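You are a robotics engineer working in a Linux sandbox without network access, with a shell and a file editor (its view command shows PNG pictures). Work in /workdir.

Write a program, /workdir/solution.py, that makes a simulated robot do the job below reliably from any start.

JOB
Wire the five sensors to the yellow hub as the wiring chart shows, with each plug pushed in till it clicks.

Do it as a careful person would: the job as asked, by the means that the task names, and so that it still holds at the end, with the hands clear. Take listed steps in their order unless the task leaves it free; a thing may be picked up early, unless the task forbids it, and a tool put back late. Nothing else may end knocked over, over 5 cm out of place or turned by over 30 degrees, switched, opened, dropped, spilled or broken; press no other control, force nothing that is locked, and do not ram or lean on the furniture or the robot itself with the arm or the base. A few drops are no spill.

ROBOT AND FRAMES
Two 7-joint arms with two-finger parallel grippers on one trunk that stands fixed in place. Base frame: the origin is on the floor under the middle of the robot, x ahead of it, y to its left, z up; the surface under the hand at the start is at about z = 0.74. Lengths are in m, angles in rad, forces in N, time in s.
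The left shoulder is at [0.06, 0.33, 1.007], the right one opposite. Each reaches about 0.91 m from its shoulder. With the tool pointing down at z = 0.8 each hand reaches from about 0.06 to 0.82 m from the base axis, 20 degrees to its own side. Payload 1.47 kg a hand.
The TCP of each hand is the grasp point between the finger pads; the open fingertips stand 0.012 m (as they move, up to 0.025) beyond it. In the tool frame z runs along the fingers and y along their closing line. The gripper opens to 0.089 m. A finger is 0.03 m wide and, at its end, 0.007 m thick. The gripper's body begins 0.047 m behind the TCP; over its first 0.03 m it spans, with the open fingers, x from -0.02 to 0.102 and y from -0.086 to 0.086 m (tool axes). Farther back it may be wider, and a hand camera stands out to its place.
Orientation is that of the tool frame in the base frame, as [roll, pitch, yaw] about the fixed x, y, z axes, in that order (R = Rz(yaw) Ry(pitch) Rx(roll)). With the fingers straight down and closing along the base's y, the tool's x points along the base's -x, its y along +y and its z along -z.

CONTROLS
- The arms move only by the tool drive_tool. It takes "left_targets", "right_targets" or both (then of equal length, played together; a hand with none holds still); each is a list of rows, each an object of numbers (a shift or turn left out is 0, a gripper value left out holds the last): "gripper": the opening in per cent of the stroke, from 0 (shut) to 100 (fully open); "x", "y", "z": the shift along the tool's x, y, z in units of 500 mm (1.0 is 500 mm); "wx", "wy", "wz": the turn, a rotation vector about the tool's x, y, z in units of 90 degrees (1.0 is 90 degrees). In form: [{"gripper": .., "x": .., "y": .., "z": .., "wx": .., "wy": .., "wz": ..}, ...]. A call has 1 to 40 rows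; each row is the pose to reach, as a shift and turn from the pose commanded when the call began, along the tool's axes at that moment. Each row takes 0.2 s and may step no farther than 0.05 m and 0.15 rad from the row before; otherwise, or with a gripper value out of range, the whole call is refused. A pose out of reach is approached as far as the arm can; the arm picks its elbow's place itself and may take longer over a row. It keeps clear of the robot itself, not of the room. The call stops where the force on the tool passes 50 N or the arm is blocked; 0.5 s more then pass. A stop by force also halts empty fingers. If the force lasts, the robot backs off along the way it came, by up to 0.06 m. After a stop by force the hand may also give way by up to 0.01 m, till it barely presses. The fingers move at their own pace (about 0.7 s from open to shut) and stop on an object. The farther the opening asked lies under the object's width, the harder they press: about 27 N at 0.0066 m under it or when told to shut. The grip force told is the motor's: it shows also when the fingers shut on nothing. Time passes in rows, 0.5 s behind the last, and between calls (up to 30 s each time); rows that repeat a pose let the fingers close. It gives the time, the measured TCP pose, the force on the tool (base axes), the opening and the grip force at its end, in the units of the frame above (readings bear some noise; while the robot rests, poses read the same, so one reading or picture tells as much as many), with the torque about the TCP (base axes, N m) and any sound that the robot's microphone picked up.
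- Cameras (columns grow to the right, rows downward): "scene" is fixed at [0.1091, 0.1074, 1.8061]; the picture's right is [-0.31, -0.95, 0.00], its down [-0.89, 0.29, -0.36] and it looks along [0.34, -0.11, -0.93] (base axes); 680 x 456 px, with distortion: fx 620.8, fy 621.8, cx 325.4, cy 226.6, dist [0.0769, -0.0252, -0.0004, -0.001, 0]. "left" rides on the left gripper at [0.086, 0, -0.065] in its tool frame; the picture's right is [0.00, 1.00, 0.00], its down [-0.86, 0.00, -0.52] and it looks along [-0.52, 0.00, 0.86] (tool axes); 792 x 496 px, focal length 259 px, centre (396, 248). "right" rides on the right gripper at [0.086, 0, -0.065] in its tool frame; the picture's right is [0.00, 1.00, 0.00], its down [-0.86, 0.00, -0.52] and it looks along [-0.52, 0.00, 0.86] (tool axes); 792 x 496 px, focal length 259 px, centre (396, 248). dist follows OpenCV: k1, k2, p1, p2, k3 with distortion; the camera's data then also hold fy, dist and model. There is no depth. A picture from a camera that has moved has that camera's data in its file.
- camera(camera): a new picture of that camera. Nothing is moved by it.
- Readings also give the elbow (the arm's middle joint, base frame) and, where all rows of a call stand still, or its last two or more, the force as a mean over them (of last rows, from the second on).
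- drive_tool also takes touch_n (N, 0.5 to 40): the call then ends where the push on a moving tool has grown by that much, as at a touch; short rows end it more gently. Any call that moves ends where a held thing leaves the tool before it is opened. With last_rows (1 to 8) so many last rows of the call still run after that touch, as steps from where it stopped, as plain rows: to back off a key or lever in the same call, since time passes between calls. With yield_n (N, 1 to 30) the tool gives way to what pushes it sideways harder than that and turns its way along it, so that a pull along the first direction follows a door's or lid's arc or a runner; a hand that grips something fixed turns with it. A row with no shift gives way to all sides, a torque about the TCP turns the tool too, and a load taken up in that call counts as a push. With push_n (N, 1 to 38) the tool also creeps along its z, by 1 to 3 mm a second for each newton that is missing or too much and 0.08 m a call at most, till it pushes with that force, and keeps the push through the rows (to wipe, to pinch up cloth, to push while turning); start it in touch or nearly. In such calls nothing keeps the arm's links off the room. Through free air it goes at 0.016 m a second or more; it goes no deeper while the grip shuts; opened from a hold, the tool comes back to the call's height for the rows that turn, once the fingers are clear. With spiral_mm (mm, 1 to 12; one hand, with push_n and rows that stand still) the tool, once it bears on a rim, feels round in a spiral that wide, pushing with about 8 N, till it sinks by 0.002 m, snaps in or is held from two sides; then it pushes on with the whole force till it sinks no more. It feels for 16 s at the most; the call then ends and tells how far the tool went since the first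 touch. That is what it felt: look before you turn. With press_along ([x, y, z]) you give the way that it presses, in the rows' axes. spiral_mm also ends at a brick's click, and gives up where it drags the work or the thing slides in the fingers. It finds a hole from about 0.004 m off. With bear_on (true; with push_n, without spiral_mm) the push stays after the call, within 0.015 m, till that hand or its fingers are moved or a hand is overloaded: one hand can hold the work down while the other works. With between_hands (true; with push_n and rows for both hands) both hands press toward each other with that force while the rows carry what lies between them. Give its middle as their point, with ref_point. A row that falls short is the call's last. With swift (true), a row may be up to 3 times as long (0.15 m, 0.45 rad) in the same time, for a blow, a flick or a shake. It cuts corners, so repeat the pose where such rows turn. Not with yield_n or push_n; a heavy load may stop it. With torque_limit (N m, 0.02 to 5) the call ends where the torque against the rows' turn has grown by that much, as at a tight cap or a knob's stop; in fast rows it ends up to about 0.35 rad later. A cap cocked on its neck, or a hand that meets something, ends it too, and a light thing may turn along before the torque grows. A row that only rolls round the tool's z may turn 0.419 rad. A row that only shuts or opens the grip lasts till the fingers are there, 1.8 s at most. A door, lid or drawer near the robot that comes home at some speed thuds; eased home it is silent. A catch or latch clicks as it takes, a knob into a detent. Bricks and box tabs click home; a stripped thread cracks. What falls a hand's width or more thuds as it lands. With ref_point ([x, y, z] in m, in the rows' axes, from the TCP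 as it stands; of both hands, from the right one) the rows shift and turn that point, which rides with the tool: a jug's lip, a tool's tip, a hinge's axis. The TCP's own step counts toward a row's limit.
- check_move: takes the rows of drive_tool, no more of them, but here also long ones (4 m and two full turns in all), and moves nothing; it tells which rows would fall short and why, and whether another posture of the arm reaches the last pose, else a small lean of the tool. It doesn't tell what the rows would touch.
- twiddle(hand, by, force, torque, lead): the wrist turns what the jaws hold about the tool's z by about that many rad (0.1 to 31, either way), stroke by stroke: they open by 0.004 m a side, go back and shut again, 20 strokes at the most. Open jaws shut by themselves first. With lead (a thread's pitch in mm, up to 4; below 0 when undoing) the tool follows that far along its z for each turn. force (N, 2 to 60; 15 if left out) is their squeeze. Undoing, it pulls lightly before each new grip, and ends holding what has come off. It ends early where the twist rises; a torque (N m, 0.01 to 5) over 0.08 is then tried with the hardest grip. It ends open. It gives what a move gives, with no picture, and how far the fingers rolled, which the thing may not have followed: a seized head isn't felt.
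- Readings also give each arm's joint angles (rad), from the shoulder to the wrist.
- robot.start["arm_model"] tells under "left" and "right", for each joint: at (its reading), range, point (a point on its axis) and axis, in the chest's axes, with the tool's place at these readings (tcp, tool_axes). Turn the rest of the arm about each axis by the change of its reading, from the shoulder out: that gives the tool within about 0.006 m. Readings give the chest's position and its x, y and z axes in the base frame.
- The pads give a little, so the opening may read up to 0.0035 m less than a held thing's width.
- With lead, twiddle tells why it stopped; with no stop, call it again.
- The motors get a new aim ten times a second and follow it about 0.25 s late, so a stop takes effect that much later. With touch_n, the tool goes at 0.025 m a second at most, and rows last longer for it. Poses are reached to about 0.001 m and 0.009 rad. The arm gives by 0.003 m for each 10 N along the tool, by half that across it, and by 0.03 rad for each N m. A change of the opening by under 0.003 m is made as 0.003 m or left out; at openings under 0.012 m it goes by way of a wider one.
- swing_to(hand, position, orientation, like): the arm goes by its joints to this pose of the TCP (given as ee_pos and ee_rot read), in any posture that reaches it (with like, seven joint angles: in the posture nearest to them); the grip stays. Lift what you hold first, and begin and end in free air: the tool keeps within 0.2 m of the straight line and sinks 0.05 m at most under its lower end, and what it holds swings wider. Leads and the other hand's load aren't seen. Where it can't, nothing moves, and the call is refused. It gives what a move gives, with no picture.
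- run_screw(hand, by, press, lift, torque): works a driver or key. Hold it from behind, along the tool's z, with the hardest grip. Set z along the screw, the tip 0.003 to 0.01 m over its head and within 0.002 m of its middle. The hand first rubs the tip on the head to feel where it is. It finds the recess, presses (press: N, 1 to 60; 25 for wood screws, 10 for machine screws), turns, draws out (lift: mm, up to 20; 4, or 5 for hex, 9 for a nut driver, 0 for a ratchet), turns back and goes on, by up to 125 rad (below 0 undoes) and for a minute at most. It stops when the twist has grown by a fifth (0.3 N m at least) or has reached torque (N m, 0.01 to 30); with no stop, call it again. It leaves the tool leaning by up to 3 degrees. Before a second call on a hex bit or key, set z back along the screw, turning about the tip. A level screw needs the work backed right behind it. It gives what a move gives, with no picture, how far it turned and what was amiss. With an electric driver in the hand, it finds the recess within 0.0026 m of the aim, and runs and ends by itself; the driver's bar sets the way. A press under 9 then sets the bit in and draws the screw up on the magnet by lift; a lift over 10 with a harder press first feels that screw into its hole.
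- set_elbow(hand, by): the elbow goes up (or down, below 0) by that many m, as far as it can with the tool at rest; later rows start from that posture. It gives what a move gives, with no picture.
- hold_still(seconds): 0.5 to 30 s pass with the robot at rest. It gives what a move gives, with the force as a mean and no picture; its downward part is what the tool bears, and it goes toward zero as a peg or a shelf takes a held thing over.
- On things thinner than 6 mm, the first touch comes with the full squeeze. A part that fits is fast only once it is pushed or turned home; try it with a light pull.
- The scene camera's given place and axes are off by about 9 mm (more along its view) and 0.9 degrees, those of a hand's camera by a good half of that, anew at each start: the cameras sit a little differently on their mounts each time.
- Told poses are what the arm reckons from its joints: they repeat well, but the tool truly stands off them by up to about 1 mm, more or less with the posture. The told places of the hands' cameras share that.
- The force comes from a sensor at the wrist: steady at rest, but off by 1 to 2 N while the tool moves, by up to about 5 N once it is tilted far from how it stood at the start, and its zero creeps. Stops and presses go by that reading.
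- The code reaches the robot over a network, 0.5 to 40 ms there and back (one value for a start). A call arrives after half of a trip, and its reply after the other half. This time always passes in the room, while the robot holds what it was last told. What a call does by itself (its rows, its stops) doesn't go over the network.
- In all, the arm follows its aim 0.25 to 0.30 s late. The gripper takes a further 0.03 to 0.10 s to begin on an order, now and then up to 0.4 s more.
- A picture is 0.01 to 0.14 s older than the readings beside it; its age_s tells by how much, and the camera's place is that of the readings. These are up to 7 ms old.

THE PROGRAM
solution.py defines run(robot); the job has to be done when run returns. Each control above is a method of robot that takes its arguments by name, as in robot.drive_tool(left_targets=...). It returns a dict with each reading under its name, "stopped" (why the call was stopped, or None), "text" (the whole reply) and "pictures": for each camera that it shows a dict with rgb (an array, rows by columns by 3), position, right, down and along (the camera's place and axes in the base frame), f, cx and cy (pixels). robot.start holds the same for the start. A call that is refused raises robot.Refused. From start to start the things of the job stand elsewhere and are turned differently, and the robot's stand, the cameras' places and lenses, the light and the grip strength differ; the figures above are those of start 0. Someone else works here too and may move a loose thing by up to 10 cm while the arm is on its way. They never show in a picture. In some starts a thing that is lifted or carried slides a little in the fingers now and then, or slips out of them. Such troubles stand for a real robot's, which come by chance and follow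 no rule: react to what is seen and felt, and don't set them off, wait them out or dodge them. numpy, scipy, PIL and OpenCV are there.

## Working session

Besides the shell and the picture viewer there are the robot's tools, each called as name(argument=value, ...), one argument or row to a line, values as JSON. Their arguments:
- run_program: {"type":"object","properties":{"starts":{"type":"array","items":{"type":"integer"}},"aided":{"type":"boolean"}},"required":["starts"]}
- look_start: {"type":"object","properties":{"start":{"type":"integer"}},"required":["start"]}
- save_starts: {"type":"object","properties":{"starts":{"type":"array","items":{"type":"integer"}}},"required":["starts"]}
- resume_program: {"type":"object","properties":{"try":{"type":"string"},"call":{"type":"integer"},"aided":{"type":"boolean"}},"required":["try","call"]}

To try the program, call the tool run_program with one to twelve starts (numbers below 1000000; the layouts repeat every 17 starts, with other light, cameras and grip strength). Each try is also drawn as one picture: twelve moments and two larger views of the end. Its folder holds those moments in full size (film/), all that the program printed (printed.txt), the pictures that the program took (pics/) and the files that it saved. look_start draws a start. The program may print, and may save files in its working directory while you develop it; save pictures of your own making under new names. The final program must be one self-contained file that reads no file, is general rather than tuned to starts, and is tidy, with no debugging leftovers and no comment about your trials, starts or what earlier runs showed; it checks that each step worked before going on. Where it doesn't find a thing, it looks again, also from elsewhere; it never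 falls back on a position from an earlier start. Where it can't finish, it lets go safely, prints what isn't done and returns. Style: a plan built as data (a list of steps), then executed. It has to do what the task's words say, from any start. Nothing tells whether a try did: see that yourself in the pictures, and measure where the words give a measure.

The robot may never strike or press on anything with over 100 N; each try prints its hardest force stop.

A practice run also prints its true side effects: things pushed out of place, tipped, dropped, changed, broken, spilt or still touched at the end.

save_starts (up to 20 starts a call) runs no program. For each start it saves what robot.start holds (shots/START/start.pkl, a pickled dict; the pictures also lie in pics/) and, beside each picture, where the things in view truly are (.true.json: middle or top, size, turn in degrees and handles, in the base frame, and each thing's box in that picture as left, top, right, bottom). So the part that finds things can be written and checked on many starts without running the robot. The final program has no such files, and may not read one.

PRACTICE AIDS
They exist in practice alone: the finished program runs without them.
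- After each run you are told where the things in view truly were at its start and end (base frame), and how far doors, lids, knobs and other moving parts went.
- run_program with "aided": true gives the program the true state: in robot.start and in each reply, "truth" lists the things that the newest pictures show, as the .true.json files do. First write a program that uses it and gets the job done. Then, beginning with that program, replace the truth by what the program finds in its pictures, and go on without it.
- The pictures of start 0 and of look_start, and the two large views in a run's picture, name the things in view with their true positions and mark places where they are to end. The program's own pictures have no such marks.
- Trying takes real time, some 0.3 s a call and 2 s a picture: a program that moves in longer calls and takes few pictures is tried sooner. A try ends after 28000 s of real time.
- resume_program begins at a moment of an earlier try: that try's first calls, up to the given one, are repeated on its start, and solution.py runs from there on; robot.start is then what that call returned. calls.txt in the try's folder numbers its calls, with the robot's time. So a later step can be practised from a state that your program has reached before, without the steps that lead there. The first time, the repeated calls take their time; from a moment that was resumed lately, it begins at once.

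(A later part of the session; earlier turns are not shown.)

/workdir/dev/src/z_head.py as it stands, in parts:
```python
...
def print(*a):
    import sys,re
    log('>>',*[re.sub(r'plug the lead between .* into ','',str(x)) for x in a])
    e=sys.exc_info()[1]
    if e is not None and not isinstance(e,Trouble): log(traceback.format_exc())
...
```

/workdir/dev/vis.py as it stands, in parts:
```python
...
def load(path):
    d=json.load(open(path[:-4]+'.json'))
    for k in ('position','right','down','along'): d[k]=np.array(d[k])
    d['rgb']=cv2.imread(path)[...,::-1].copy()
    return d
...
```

View /workdir/tmp/a.png

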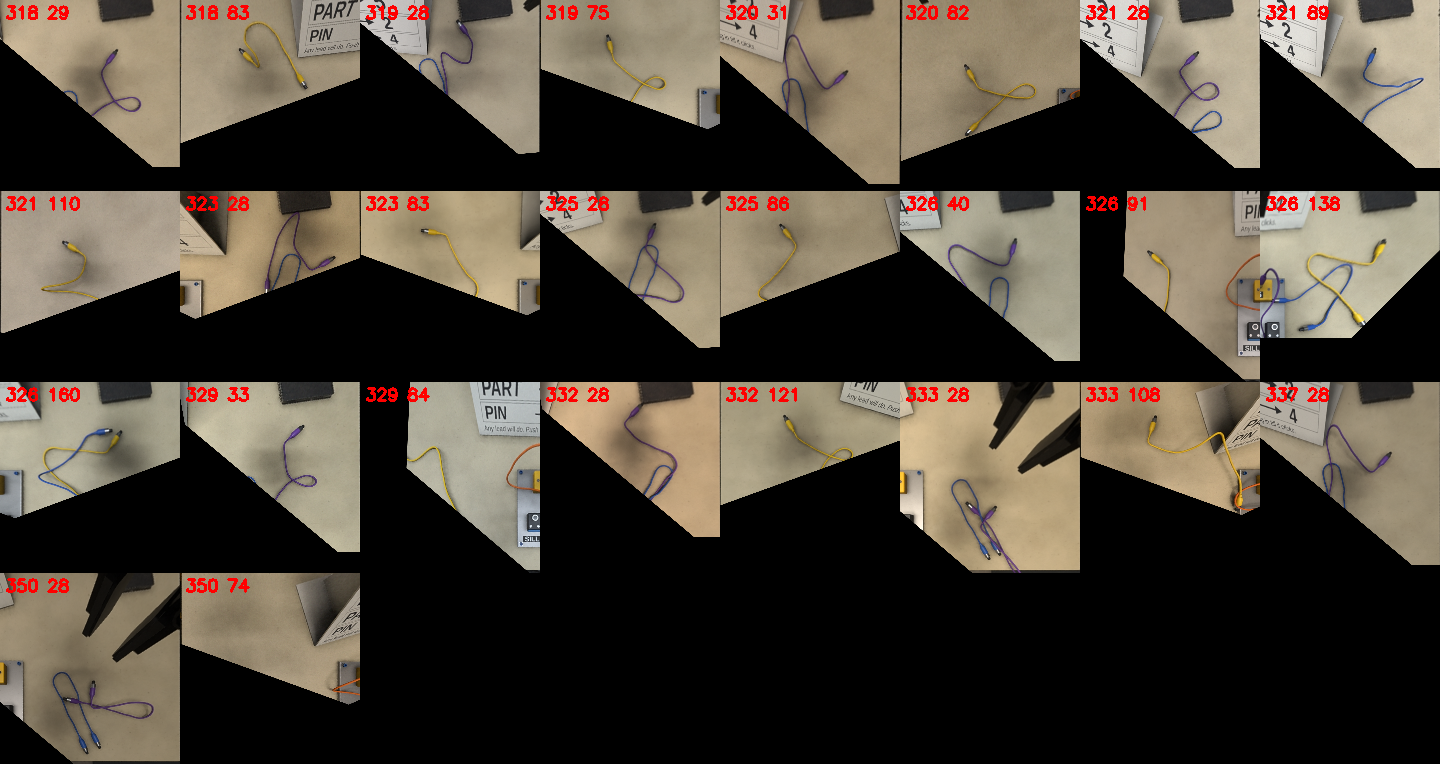

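```bash
cd /workdir/dev; cat src/z_r1.py src/z_r2.py; grep -h -B3 -A3 "steps farther" ../runs/030_start333/log.txt | cut -c1-220 | head -30; for s in 318 319 320 323 325 329 332 333; do grep -h -B1 "hoisted" ../runs/030_start$s/log.txt | grep hoisted | cut -c1-100; done; python3 - <<'E'
from h import *
tag,side,c,r=pickle.load(open('/workdir/runs/030_start350/snap070.pkl','rb')); print(r['board'],r['mount'],r['cast'])
print(pickle.load(open('lay.pkl','rb'))[10])
E
```

```text
_call=Arm.call
def call(a,control,**k):
    r=_call(a,control,**k); print(np.round(a.place,3),a.read('force'),a.read('wrist_torque'),(r.get('stopped') or '')[:60],r.get('heard')); return r
Arm.call=call
def run(robot):
    print([k for k in robot.start if 'left' not in k and 'right' not in k])
    if not robot.start.get('pictures') or 'left' not in robot.start['pictures'] or 'right' not in robot.start['pictures']:
        robot.start['pictures']={s:robot.camera(camera=s)['pictures'][s] for s in ('left','right')}
    c=Wiring(robot); c.back_out(c.arms[0]); robot.camera(camera='left'); c.arms[0].shift(0.05*UP)
_call=Arm.call
def call(a,control,**k):
    r=_call(a,control,**k); print(np.round(a.place,4),np.degrees(angles(a.axes)).round(),a.read('force'),a.read('gripper_force'),a.read('width'),(r.get('stopped') or '')[:90],r.get('heard')); return r
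Arm.call=call
def run(robot):
    robot.start['pictures']={s:robot.camera(camera=s)['pictures'][s] for s in ('left','right')}
    c=Wiring(robot); arm=c.arms[1]; print(arm.place,arm.read('force'),arm.read('gripper_force'))
    plug=flat_plugs(np.array([0.508,0.153,0])+level(np.radians(120))*(0.0235-0.028),np.radians(120))
    for k in range(3):
        tilts=[Grasp(t).pose(plug) for t in spread(max(0,angles(arm.axes)[1]),SLANT,0.1)[1:]]
        if not arm.drive(*tilts,touch_n=12): break
right_width: 0.0148
right_gripper_force: 28.1

>> free a lead that is stuck: drive_tool was refused: row 1 steps farther than a row can; nothing moved
  pic 25 t=270 wall=514 look<look_twice right [ 0.617 -0.16   0.979] [160.   0.] q [ 0.5  0.4 -0.3  1.5  0.1  1.3 -2.6]
  pic 26 t=272 wall=517 look_twice<inspect right [ 0.576 -0.272  0.979] [160.   0.] q [ 0.4  0.2 -0.3  1.8  0.1  1.2 -2.7]
>> done: look for a plug that has popped out
  hoisted right [-0.031 -0.435  1.189] [-1.   0.4  1.1  1.3  2.3 -0.7 -2.5] None
  hoisted left [-0.031  0.43   1.189] [ 1.4  1.  -1.8  1.6  0.2  1.   0.9] None
  hoisted right [-0.031 -0.433  1.188] [ 0.8 -0.  -0.8  1.7  2.2 -0.7 -2. ] None
  hoisted left [-0.03   0.428  1.189] [ 0.8 -0.1 -0.3  1.9 -1.1  1.4  1.7] None
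  hoisted right [-0.031 -0.433  1.19 ] [ 0.8  0.7 -1.5  1.7  0.7  0.4 -0. ] None
  hoisted left [-0.029  0.433  1.189] [ 1.3  1.1 -1.8  1.6  0.6  0.8  0.5] None
  hoisted right [-0.029 -0.428  1.189] [ 0.2 -0.4 -0.1  2.2 -1.1  1.1  1.5] None
  hoisted left [-0.03   0.428  1.19 ] [ 0.3 -0.1  0.   1.8 -1.   1.7  1.8] None
  hoisted right [-0.03  -0.431  1.189] [ 1.   0.1 -1.3  1.6  2.6 -0.6 -2.4] None
  hoisted left [-0.03   0.439  1.189] [ 1.  -0.1 -0.4  1.8 -1.1  1.5  1.7] None
  hoisted right [-0.031 -0.435  1.189] [ 0.3  0.2 -0.4  1.4  2.8 -0.6 -2.7] None
  hoisted left [-0.031  0.433  1.189] [-0.8  0.3  1.   1.5  2.1 -0.7 -2.2] None
  hoisted right [-0.03  -0.435  1.189] [ 1.4  0.6 -2.   2.   1.3  0.5 -0.9] None
  hoisted left [-0.03   0.428  1.188] [ 1.6  0.1 -1.2  1.7 -1.   1.3  1.6] None
  hoisted right [-0.03  -0.432  1.189] [ 0.2  0.2 -0.5  1.3  2.7 -0.7 -2.5] None
  hoisted left [-0.031  0.432  1.19 ] [ 1.8  0.9 -2.   2.   0.2  0.6  0.7] None
(np.float64(0.6440422673866253), np.float64(-0.15011646042856774), np.float64(-0.0005323909242986412)) [-0.006 -0.002 -0.    -0.01  -0.008 -0.011] [ 0.064 -0.117]
((np.float64(0.6440292711657776), np.float64(-0.14994887641178206), np.float64(0.0012977202119131412)), array([ 0.778, -0.103,  0.294]))
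```

```bash
cd /workdir/dev; ls -la src; cat build.sh; wc -l src/*.py
```

```text
total 156
drwxr-xr-x 2 agent agent  4096 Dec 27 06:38 .
drwxr-xr-x 3 agent agent  4096 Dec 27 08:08 ..
-rw-r--r-- 1 agent agent  3622 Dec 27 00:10 a_base.py
-rw-r--r-- 1 agent agent  7913 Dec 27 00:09 b_arm.py
-rw-r--r-- 1 agent agent  5173 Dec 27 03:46 c_world.py
-rw-r--r-- 1 agent agent  3883 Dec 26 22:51 d1_view.py
-rw-r--r-- 1 agent agent  6485 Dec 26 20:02 d2_board.py
-rw-r--r-- 1 agent agent  4168 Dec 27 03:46 d3_chart.py
-rw-r--r-- 1 agent agent  9919 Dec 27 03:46 d4_plugs.py
-rw-r--r-- 1 agent agent 11828 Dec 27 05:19 e_plan.py
-rw-r--r-- 1 agent agent  5345 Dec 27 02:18 f1_cell.py
-rw-r--r-- 1 agent agent  4675 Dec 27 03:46 f2_survey.py
-rw-r--r-- 1 agent agent 18357 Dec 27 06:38 f3_wiring.py
-rw-r--r-- 1 agent agent  3130 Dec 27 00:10 g_run.py
-rw-r--r-- 1 agent agent  3208 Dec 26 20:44 z_e1.py
-rw-r--r-- 1 agent agent  1533 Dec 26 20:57 z_e2.py
-rw-r--r-- 1 agent agent  1603 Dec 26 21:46 z_e3.py
-rw-r--r-- 1 agent agent   281 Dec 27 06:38 z_force.py
-rw-r--r-- 1 agent agent  5895 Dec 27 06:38 z_head.py
-rw-r--r-- 1 agent agent   237 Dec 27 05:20 z_last.py
-rw-r--r-- 1 agent agent   616 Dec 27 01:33 z_r1.py
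-rw-r--r-- 1 agent agent   733 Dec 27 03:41 z_r2.py
-rw-r--r-- 1 agent agent   849 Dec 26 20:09 z_sur.py
-rw-r--r-- 1 agent agent   437 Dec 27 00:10 z_t1.py
#!/bin/bash
# usage: build.sh tail.py  -> /workdir/solution.py
cd /workdir/dev/src; cat [a-g]*_*.py "$@" > /workdir/solution.py; python3 -m py_compile /workdir/solution.py && wc -l /workdir/solution.py; rm -rf /workdir/__pycache__
  113 src/a_base.py
  166 src/b_arm.py
  135 src/c_world.py
   91 src/d1_view.py
  119 src/d2_board.py
   79 src/d3_chart.py
  186 src/d4_plugs.py
  240 src/e_plan.py
  102 src/f1_cell.py
   92 src/f2_survey.py
  373 src/f3_wiring.py
   68 src/g_run.py
   48 src/z_e1.py
   23 src/z_e2.py
   17 src/z_e3.py
    5 src/z_force.py
   91 src/z_head.py
    5 src/z_last.py
    9 src/z_r1.py
   11 src/z_r2.py
   17 src/z_sur.py
   15 src/z_t1.py
 2005 total
```

```bash
cd /workdir/dev; cat src/a_base.py src/b_arm.py
```

```text
"""Wire five sensors to the yellow hub as the wiring chart shows.

Every hand pose used here keeps the closing line level, so it is given by a place, a heading (where
the hand camera stands, seen from the fingers) and a lean (fingers toward the camera's side if > 0).
"""
import re
from collections import Counter
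from contextlib import suppress
from dataclasses import dataclass, field, replace
from functools import cached_property, partial

import cv2
import numpy as np
from scipy.ndimage import gaussian_filter1d, map_coordinates
from scipy.optimize import least_squares, linear_sum_assignment
from scipy.spatial import KDTree
from scipy.spatial.transform import Rotation

UP = np.array([0.0, 0.0, 1.0])
TABLE = 0.74
HEADINGS = np.radians(np.arange(0.0, 360.0, 10.0))

# The plug, measured from its tip.
PLUG_RADIUS = 0.0075
NUT = (0.011, 0.023)
OUTLINE = np.array([(4, 4.5), (9, 4.5), (17, 7.5), (23, 7.5), (29, 7.5), (35, 7.5), (41, 7.5), (50, 3)]) / 1000  # as balls
SEATED_DEPTH = 0.011

# The board in its own frame: the origin lies under the middle port, x points away from the robot.
ROW = np.arange(2.0, -3.0, -1.0)
SOCKETS = np.array([(-0.1097, 0.068 * k, 0.788) for k in ROW] + [(0.0, 0.05 * k, 0.7835) for k in ROW])
LABELS = np.array([(-0.1685, 0.068 * k, 0.7487) for k in ROW] + [(-0.0228, 0.05 * k, 0.7746) for k in ROW])
LABEL_HALVES = [(0.009, 0.0265)] * 5 + [(0.009, 0.0095)] * 5
PLATE = (-0.194, 0.035, -0.18, 0.18, 0.7485)
HUB = (-0.038, 0.016, -0.133, 0.133, 0.775)
TABLE_EDGE = -0.263
SENSORS = [(-0.146, -0.095, y - 0.016, y + 0.016, 0.781) for y in SOCKETS[:5, 1]]

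# The hand in its tool frame.
STROKE = 0.089
FINGER_END = 0.0253
FINGER_HALF = 0.015


class Trouble(Exception):
    """A move or a check did not work out."""


class OutOfReach(Trouble):
    """A plug cannot be found or got at."""


def unit(v):
    v = np.asarray(v, float)
    return v / np.linalg.norm(v, axis=-1, keepdims=True)


def turn(vector):
    return Rotation.from_rotvec(vector).as_matrix()


def wrap(angle):
    return (angle + np.pi) % (2 * np.pi) - np.pi


def level(heading):
    """The level unit vector of a heading."""
    return np.stack([np.cos(heading), np.sin(heading), np.zeros_like(heading)], -1)


def bearing(v):
    return np.arctan2(v[..., 1], v[..., 0])


def frame(heading, lean):
    """The tool's axes as columns."""
    heading, lean = np.broadcast_arrays(np.asarray(heading, float), np.asarray(lean, float))
    ahead, s, c = level(heading), np.sin(lean)[..., None], np.cos(lean)[..., None]
    x, z = c * ahead + s * UP, s * ahead - c * UP
    return np.stack([x, np.cross(z, x), z], -1)


def angles(axes):
    """Heading and lean of the tool's axes."""
    return wrap(bearing(axes[..., 1]) + np.pi / 2), np.arctan2(axes[..., 2, 0], -axes[..., 2, 2])


def apply(axes, v):
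    return np.einsum("...ij,...j->...i", axes, v)


def grid(*ranges):
    return np.stack(np.meshgrid(*ranges, indexing="ij"), -1).reshape(-1, len(ranges))


def spread(low, high, step):
    return np.linspace(low, high, int(np.ceil((high - low) / step)) + 1)


def climb(score, start, steps, halvings=4):
    """Pattern search: the parameters near start with the best score, and that score."""
    best, steps = np.array(start, float), np.array(steps, float)
    moves = grid(*[[0, -1, 1] if step else [0] for step in steps])
    for _ in range(60):
        scores = score(best + moves * steps)
        best += moves[scores.argmax()] * steps
        if scores.argmax() == 0:
            steps, halvings = steps / 2, halvings - 1
            if halvings < 0:
                break
    return best, scores.max()


# ---------------------------------------------------------------- arms

class Chain:
    """Kinematics of one arm, for many postures at once."""

    REST = np.array([0.5, 0.3, -0.3, 1.7, 0.0, 1.3, 0.0])
    STIFFNESS = np.array([0.3, 0.1, 0.6, 0.0, 0.3, 0.05, 0.0])
    MARGIN_LOW = np.array([0.4, 0.4, 0.4, 1.05, 0.4, 0.4, 0.35])
    MARGIN_HIGH = np.array([0.4, 0.4, 0.4, 0.4, 0.4, 0.4, 0.35])

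    def __init__(self, start, side):
        model, self.sign = start["arm_model"][side], 1 if side == "left" else -1
        chest, origin = np.array(start["chest axes"], float).T, np.array(start["chest position"], float)
        self.at = np.array(model["at"])
        self.low, self.high = np.array(model["range"]).T
        self.points = np.array(model["point"]) @ chest.T + origin
        self.axes = unit(np.array(model["axis"]) @ chest.T)
        self.tcp = chest @ model["tcp"] + origin
        self.tool = Rotation.from_matrix(chest @ np.array(model["tool_axes"]).T).as_matrix()
        self.skew = np.array([np.cross(np.eye(3), axis) for axis in self.axes])

    def forward(self, q):
        """Tool place, tool axes, joint places and joint axes."""
        d = np.atleast_2d(q) - self.at
        rot, shift = np.tile(np.eye(3), (len(d), 1, 1)), np.zeros((len(d), 3))
        points, axes = np.empty((2, len(d), 7, 3))
        s, c = np.sin(d)[..., None, None], 1 - np.cos(d)[..., None, None]
        for i, skew in enumerate(self.skew):
            points[:, i], axes[:, i] = rot @ self.points[i] + shift, rot @ self.axes[i]
            rot = rot @ (np.eye(3) + s[:, i] * skew + c[:, i] * (skew @ skew))
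            shift = points[:, i] - rot @ self.points[i]
        return rot @ self.tcp + shift, rot @ self.tool, points, axes

    def excess(self, q):
        return q - np.clip(q, self.low + self.MARGIN_LOW, self.high - self.MARGIN_HIGH)

    def solve(self, places, axes, seeds, rounds=32):
        """Postures that reach the poses, and their strain (infinite where a pose is out of reach)."""
        q = np.array(np.broadcast_to(seeds, (len(places), 7)), float)
        for k in range(rounds):
            tcp, tool, points, hinges = self.forward(q)
            twist = Rotation.from_matrix(axes @ tool.transpose(0, 2, 1)).as_rotvec()
            miss = np.hstack([places - tcp, 0.2 * twist])
            columns = np.concatenate([np.cross(hinges, tcp[:, None] - points), 0.2 * hinges], 2)
            jacobian = columns.transpose(0, 2, 1)
            pull = (0.4 * self.STIFFNESS * (self.REST - q) - self.excess(q)) * (k < rounds - 6)
            rest = (miss - apply(jacobian, pull))[..., None]
            step = pull + (columns @ np.linalg.solve(jacobian @ columns + 2e-4 * np.eye(6), rest))[..., 0]
            step *= np.minimum(1, 0.4 / (np.abs(step).max(1, keepdims=True) + 1e-9))
            q = np.clip(q + step, self.low + 0.08, self.high - 0.08)
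        strain = (self.STIFFNESS * (q - self.REST) ** 2 + 12 * self.excess(q) ** 2).sum(1)
        return q, np.where(np.linalg.norm(miss, axis=1) < 0.001, strain, np.inf)

    def within_reach(self, places, axes, seeds):
        """The places, drawn toward the shoulder as far as it takes to keep the elbow bent, and their postures."""
        for _ in range(12):
            q = self.solve(places, axes, seeds)[0]
            stretched = q[:, 3:4] < 0.8
            if not stretched.any():
                break
            places = places + 0.012 * stretched * unit((self.points[1] - places) * [1, 1, 0])
        return places, q

    def postures(self, places, axes):
        """Two postures a pose, one for each way round that the wrist may roll: index, posture, strain."""
        index = np.repeat(np.arange(len(places)), 2)
        seeds = np.tile(self.REST, (len(index), 1))
        seeds[:, 6] = np.tile([-2.2, 2.2], len(places))
        q, strain = self.solve(places[index], axes[index], seeds)
        keep = np.isfinite(strain)
        keep[1::2] &= ~keep[::2] | (np.abs(q[1::2] - q[::2]).max(1) > 0.5)
        return index[keep], q[keep], strain[keep]

    def heading(self, q):
        """The tool's heading in each posture, counted on through the whole turns of the wrist."""
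        roll = self.sign * np.atleast_2d(q)[:, 6]
        return roll + wrap(angles(self.forward(q)[1])[0] - roll)


class Arm:
    """One arm with its gripper."""

    def __init__(self, robot, side, readings, sounds):
        self.robot, self.side, self.readings, self.sounds = robot, side, readings, sounds
        self.chain = Chain(robot.start, side)
        self.sign = self.chain.sign
        self.mount = np.zeros(6)
        self.cast = table_cast(View(robot.start["pictures"][side]))

    def read(self, name):
        return np.array(self.readings[f"{self.side}_{name}"], float)

    @property
    def place(self):
        return self.read("ee_pos")

    @property
    def axes(self):
        return Rotation.from_euler("xyz", self.read("ee_rot")).as_matrix()

    @property
    def joints(self):
        return self.read("joint angles")

    def call(self, control, **arguments):
        try:
            reply = getattr(self.robot, control)(**arguments)
        except self.robot.Refused as refusal:
            raise Trouble(f"{control} was refused: {refusal}") from None
        self.readings.update(reply)
        self.sounds.update(re.findall(r"\w+", str(reply.get("heard") or "")))
        return reply

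    def send(self, rows, **options):
        return self.call("drive_tool", **{f"{self.side}_targets": rows}, **options)

    def drive(self, *poses, step=0.04, swivel=0.13, opening=None, **options):
        """Go through (place, axes) poses in straight lines. Returns why it stopped early, or None."""
        path, place, axes = [], self.place, self.axes
        for goal, goal_axes in poses:
            twist = Rotation.from_matrix(axes.T @ goal_axes).as_rotvec()
            count = int(max(np.linalg.norm(goal - place) / step, np.linalg.norm(twist) / swivel)) + 1
            path += [(place + (goal - place) * t, axes @ turn(twist * t)) for t in np.arange(1, count + 1) / count]
            place, axes = goal, goal_axes
        for first in range(0, len(path), 40):
            origin, inverse = self.place, self.axes.T
            rows = []
            for place, axes in path[first:first + 40]:
                twist = Rotation.from_matrix(inverse @ axes).as_rotvec()
                values = np.r_[inverse @ (place - origin) / 0.5, twist / (np.pi / 2)]
                rows.append(dict(zip(("x", "y", "z", "wx", "wy", "wz"), values.tolist())))
            if opening is not None:
                rows[0]["gripper"] = 100 * opening / STROKE
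            stopped = self.send(rows, **options)["stopped"]
            if stopped:
                return stopped
        return None

    def go(self, *poses, **options):
        """Like drive, but the last pose has to be reached."""
        stopped = self.drive(*poses, **options)
        if np.linalg.norm(self.place - poses[-1][0]) > 0.006:
            raise Trouble(f"the {self.side} hand fell short ({stopped})")

    def shift(self, *offsets, **options):
        return self.drive(*[(self.place + offset, self.axes) for offset in offsets], **options)

    def swing(self, q):
        (place,), (axes,), _, _ = self.chain.forward(q)
        self.call("swing_to", hand=self.side, position=place.tolist(), like=q.tolist(),
                  orientation=Rotation.from_matrix(axes).as_euler("xyz").tolist())
        if np.linalg.norm(self.place - place) > 0.015:
            raise Trouble(f"the {self.side} arm did not finish its swing")

    def grip(self, opening):
        self.send([{"gripper": 100 * opening / STROKE}])

    @property
    def holds_something(self):
        return self.read("width") > 0.001 and self.read("gripper_force") > 0.7

    @property
    def holds_plug(self):
        return self.holds_something and 0.011 < self.read("width") < 0.0175
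```

```bash
cd /workdir/dev; cat src/e_plan.py
```

```text
# ---------------------------------------------------------------- choosing poses

SLANT = np.radians(60)  # of the fingers toward the plug's tip, in the grasp that can plug it in
OPENING = 0.025
LIGHT = 2 * PLUG_RADIUS - 0.00075  # closed to this, the pads carry a plug but let it turn and slide under a push
CAMERA = np.array([0.086, 0.0, -0.065])
SIGHT = unit([-0.216, 0.0, 0.976])  # through the middle of the rows that the fingers leave free
HEEL = np.array([-FINGER_HALF, 0.0, FINGER_END])  # the fingers' lowest corner in a slanted grasp
SEAT_HEADINGS = np.radians(np.arange(0, 360, 10 / 3))  # fine enough to fit the camera between two seated plugs


@dataclass(frozen=True)
class Grasp:
    """A way to take a plug: by its body or, where the fingers have no room beside that, by its nose or cable.
    Flipped puts the camera at the cable's end; aside moves the fingers off centre."""
    slant: float = SLANT
    flipped: bool = False
    part: str = "body"
    aside: float = 0.0

    @property
    def opening(self):
        return dict(body=OPENING, nose=0.017, cable=0.015)[self.part]

    @property
    def kind(self):
        return self.flipped, self.part

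    @property
    def cost(self):
        if self.part == "body":
            return 1 + 3 * self.flipped + 0.2 * self.slant + 200 * abs(self.aside)
        return 6 + self.flipped - self.slant + 200 * abs(self.aside)

    def pose(self, plug, depth=None):
        """The hand's pose, with the fingers' lowest corner depth under the plug's axis."""
        sign, heading, rise = -1 if self.flipped else 1, bearing(plug.way), np.arcsin(plug.way[..., 2])
        along, usual = dict(body=(0.031 - 0.004 * self.slant / SLANT, np.interp(self.slant, [0, 0.4], [0.002, 0.004])),
                            nose=(0.0105 - 0.011 * np.tan(self.slant), 0.004),
                            cable=(0.083 - 0.022 * self.slant, 0.006))[self.part]
        corner = plug.at(along) + apply(frame(heading, rise), [0, self.aside, depth or usual])
        axes = frame(heading + np.pi * self.flipped, sign * (self.slant + rise))
        return corner - apply(axes, HEEL * [sign, 1, 1]), axes


GRASPS = [Grasp(np.radians(slant), flipped, part, aside)
          for part, slants, play in (("body", (0, 20, 40, 55), 0.0033), ("nose", (10, 25), 0.0025), ("cable", (15, 35, 55), 0.003))
          for slant in slants for flipped in (False, True) for aside in (0, -play, play)]


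def in_tool(plug, place, axes):
    """The plug in tool axes, once the fingers have centred it."""
    return Plug((plug.tip - place) @ axes * [1, 0, 1], unit(plug.way @ axes * [1, 0, 1]))


def seat_pose(held, tip, heading):
    """The pose that stands a held plug upright with its tip at the given place."""
    axes = frame(heading, np.arctan2(held.way[2], held.way[0]) - np.pi / 2)
    return tip - apply(axes, held.tip), axes


FLAT_PLUG = Plug(np.zeros(3), level(0.0))
USUAL_HOLD = in_tool(FLAT_PLUG, *Grasp().pose(FLAT_PLUG, PLUG_RADIUS))


def overhang(held):
    """How far a held plug's tip stands out beyond the fingers' heel."""
    return (held.tip - HEEL) @ held.way


def crowding(gaps, least, ample):
    """A cost that grows as gaps shrink below ample, and is infinite below least."""
    return np.where(gaps < least, np.inf, np.clip((ample - gaps) / (ample - least), 0, None) ** 2)


@dataclass
class Choices:
    """Postures with their costs, and which of the poses asked for each one reaches."""
    index: np.ndarray
    q: np.ndarray
    cost: np.ndarray

    def __len__(self):
        return len(self.cost)

    def __iter__(self):
        return zip(self.index, self.q, self.cost)


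def choices(arm, places, axes, costs, balls):
    usable = np.flatnonzero(np.isfinite(costs))
    if not len(usable):
        return Choices(usable, np.zeros((0, 7)), np.zeros(0))
    index, q, strain = arm.chain.postures(places[usable], axes[usable])
    cost = costs[usable[index]] + strain + crowding(arm_clearance(arm.chain, q, balls), 0.005, 0.04)
    keep = np.isfinite(cost) & (strain < 2.5)
    return Choices(usable[index[keep]], q[keep], cost[keep])


def effort(a, b, free_roll=4.0):
    """The cost of going from each of the postures a to each of the postures b; long rolls would wind up a cable."""
    roll = np.abs(a[:, None, 6] - b[:, 6])
    return 0.25 * roll + 2 * np.maximum(roll - free_roll, 0) + 0.1 * np.abs(a[:, None, :6] - b[:, :6]).sum(2)


def viewpoints(arm, target, distance, heading, lean, balls, freedom):
    """Postures from which the arm's camera sees a target, the cheaper the nearer to the given heading and lean."""
    headings, leans = grid(HEADINGS[::2] + heading, np.radians([0, -10, -20, -30, 10]) + lean).T
    axes = frame(headings, leans)
    places = target - apply(axes, CAMERA + distance * SIGHT)
    costs = (wrap(headings - heading) / freedom) ** 2 + ((leans - lean) / 0.4) ** 2
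    near = costs < 4
    costs[near] += crowding(clearance(places[near], axes[near], STROKE, balls), 0.025, 0.05)
    return choices(arm, places, axes, np.where(near, costs, np.inf), balls)


def seatings(arm, top, held, source, balls):
    """Postures that push a held plug home, the cheaper the more the hand keeps out of a cable coming from source."""
    places, axes = seat_pose(held, top - SEATED_DEPTH * UP, SEAT_HEADINGS)
    costs = 2.7 * crowding(clearance(places, axes, OPENING, balls), 0.0, 0.015)
    return choices(arm, places + 0.03 * UP, axes, costs + 0.5 * (1 + np.cos(SEAT_HEADINGS - bearing(source - top))), balls)


def onward_costs(arm, q, plugs, seats, top, anchors):
    """The cost of going from each posture q, holding its plug, to each seating. Where the lead's other end is
    fast at an anchor, the cable must not get wound round the fingers, or they would pull the plug out again."""
    costs = effort(q, seats.q) + seats.cost
    for anchor in anchors:
        before, after = bearing(anchor - plugs.middle), bearing(anchor - top)
        cable = wrap(before - bearing(-plugs.way)) + wrap(after - before) + arm.chain.heading(q)
        costs += 3 * np.maximum(np.abs(cable[:, None] - arm.chain.heading(seats.q)) - 2.2, 0) ** 2
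    return costs


def slanted_grasps(arm, plugs, costs, balls):
    """Slanted grasps of any of the plugs."""
    places, axes = Grasp().pose(plugs)
    return choices(arm, places, axes, costs + crowding(clearance(places, axes, OPENING, balls), 0.002, 0.01), balls)


def flat_plugs(middles, headings):
    way = level(headings)
    return Plug(middles * [1, 1, 0] + (TABLE + PLUG_RADIUS) * UP + 0.028 * way, way)


def stages(board, lead, plug, litter):
    """Ways for the plug to lie on the table beside the board, with the costs of bringing it there. A lead that
    is in no socket swings round as a whole, so it is turned less and kept farther from the table's edge."""
    nearest, turning = (-0.16, 0.4) if lead.sockets else (-0.12, 0.8)
    cells = grid(spread(nearest, 0.16, 0.04), np.outer([1, -1], spread(0.23, 0.44, 0.03)).ravel(), HEADINGS[::2])
    poses = cells[:, None] + grid([-0.013, 0, 0.013], [-0.01, 0, 0.01], [0])
    laid = flat_plugs(board.world(poses * [1, 1, 0]), poses[..., 2])
    turns = wrap(poses[..., 2] - bearing(plug.way))
    costs = 4 * np.linalg.norm(laid.middle - plug.middle, axis=-1) + turning * np.abs(turns)
    if not lead.sockets:
        rest = level(board.yaw - turns) @ (lead.spots[::8] - plug.middle).T
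        costs += 25 * np.maximum(TABLE_EDGE + 0.05 - poses[..., 0] - rest.min(-1, initial=0), 0)
    costs += crowding(np.minimum(board.gap(laid.tip), board.gap(laid.at(0.08))), 0.015, 0.04)
    if len(litter):
        spots = KDTree(litter[:, :2])
        gaps = [spots.query(laid.at(s)[..., :2])[0] - room for s, room in ((0.01, 0.011), (0.03, 0.018), (0.05, 0.018))]
        costs += np.minimum(2 * crowding(np.min(gaps, 0), 0, 0.015), 4)
    for socket in lead.sockets:
        costs += crowding(0.34 - np.linalg.norm((laid.at(0.1) - board.socket(socket))[..., :2], axis=-1), 0, 0.08)
    best = np.arange(len(cells)), costs.argmin(1)
    keep = np.argsort(costs[best])[:600]
    return laid[best][keep], costs[best][keep]


def overturned(plug, stage, loose):
    """A stage turned farther where the plug is to be let go, since its cable springs back."""
    heading = bearing(stage.way)
    return flat_plugs(stage.middle, heading + loose * np.clip(2 * wrap(heading - bearing(plug.way)), -0.7, 0.7))


@dataclass
class Route:
    """How a plug gets into the slanted grasp: at once, or by way of a stage where it is laid down."""
    cost: float
    arm: Arm
    plug: Plug
    q: np.ndarray
    grasp: Grasp = Grasp()
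    stage: Plug = None
    stage_q: np.ndarray = None
    lets_go: bool = False

    def likeness(self, other):
        """Counts 2 for taking the same part of an unmoved plug, and 1 for ending in the same place the same way."""
        same_pick = self.grasp.part == other.grasp.part and np.linalg.norm(self.plug.tip - other.plug.tip) < 0.006
        same_way = (self.arm, self.grasp.kind, self.stage is None) == (other.arm, other.grasp.kind, other.stage is None)
        apart = np.linalg.norm((self.stage or self.plug).at(0.06) - (other.stage or other.plug).at(0.06))
        return 2 * same_pick + (same_way and apart < 0.03)


def picks(arm, plug, balls):
    """The arm's cheapest grasps of a plug, two of each kind, with posture and cost."""
    places, axes = map(np.array, zip(*[grasp.pose(plug) for grasp in GRASPS]))
    costs, best = [], {}
    for grasp, place, tool in zip(GRASPS, places, axes):
        gaps = clearance(place + np.outer([0, 0.004], UP), np.array([tool] * 2), grasp.opening, balls)
        full, shallow = 2 * crowding(gaps, -0.001, 0.005)
        costs.append(grasp.cost + min(full, shallow + 1.5 + 3 * grasp.slant))
    found = choices(arm, places, axes, np.array(costs), balls)
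    for k in np.argsort(found.cost):
        best.setdefault(GRASPS[found.index[k]].kind, []).append((GRASPS[found.index[k]], found.q[k], found.cost[k]))
    return [pick for ranked in best.values() for pick in ranked[:2]]


def routes(arms, board, lead, plug, socket, balls, litter):
    """The best routes of each kind for bringing a plug to a socket."""
    laid, lay_costs = stages(board, lead, plug, litter)
    starts = [(arm, *pick) for arm in arms for pick in picks(arm, plug, balls)]
    top, anchors = board.socket(socket), board.socket(lead.sockets)

    def takings(arm, seats, plugs, costs):
        found = slanted_grasps(arm, plugs, costs + (0 if len(seats) else np.inf), balls)
        if len(found):
            found.cost += onward_costs(arm, found.q, plugs[found.index], seats, top, anchors).min(1)
        return found

    for taker in arms:
        seats = seatings(taker, top, USUAL_HOLD, plug.at(0.12), balls)
        if plug.flat and plug.gaps(litter).min(initial=1) > 0.021:
            found = takings(taker, seats, plug[None], 0.0)
            yield from (Route(cost, taker, plug, q) for q, cost in zip(found.q, found.cost))
        takes = takings(taker, seats, laid, lay_costs)
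        best = np.argsort(takes.cost)[:40]
        for arm, grasp, first, pick_cost in starts if len(takes) else ():
            lets_go = grasp.kind != Grasp().kind or arm is not taker
            stage = overturned(plug, laid[takes.index[best]], lets_go)
            places, axes = grasp.pose(stage)
            costs = takes.cost[best] + crowding(clearance(places, axes, grasp.opening, balls), 0.002, 0.01)
            lays = choices(arm, places, axes, costs + pick_cost + 3 * (arm is not taker), balls)
            for k, q, cost in zip(lays.index, lays.q, lays.cost + effort(first[None], lays.q, 2.0)[0]):
                if not lets_go:
                    cost += 2 * max(0, abs(q[6] - takes.q[best[k], 6]) - 1.5)
                yield Route(cost, arm, plug, first, grasp, stage[k], q, lets_go)
```

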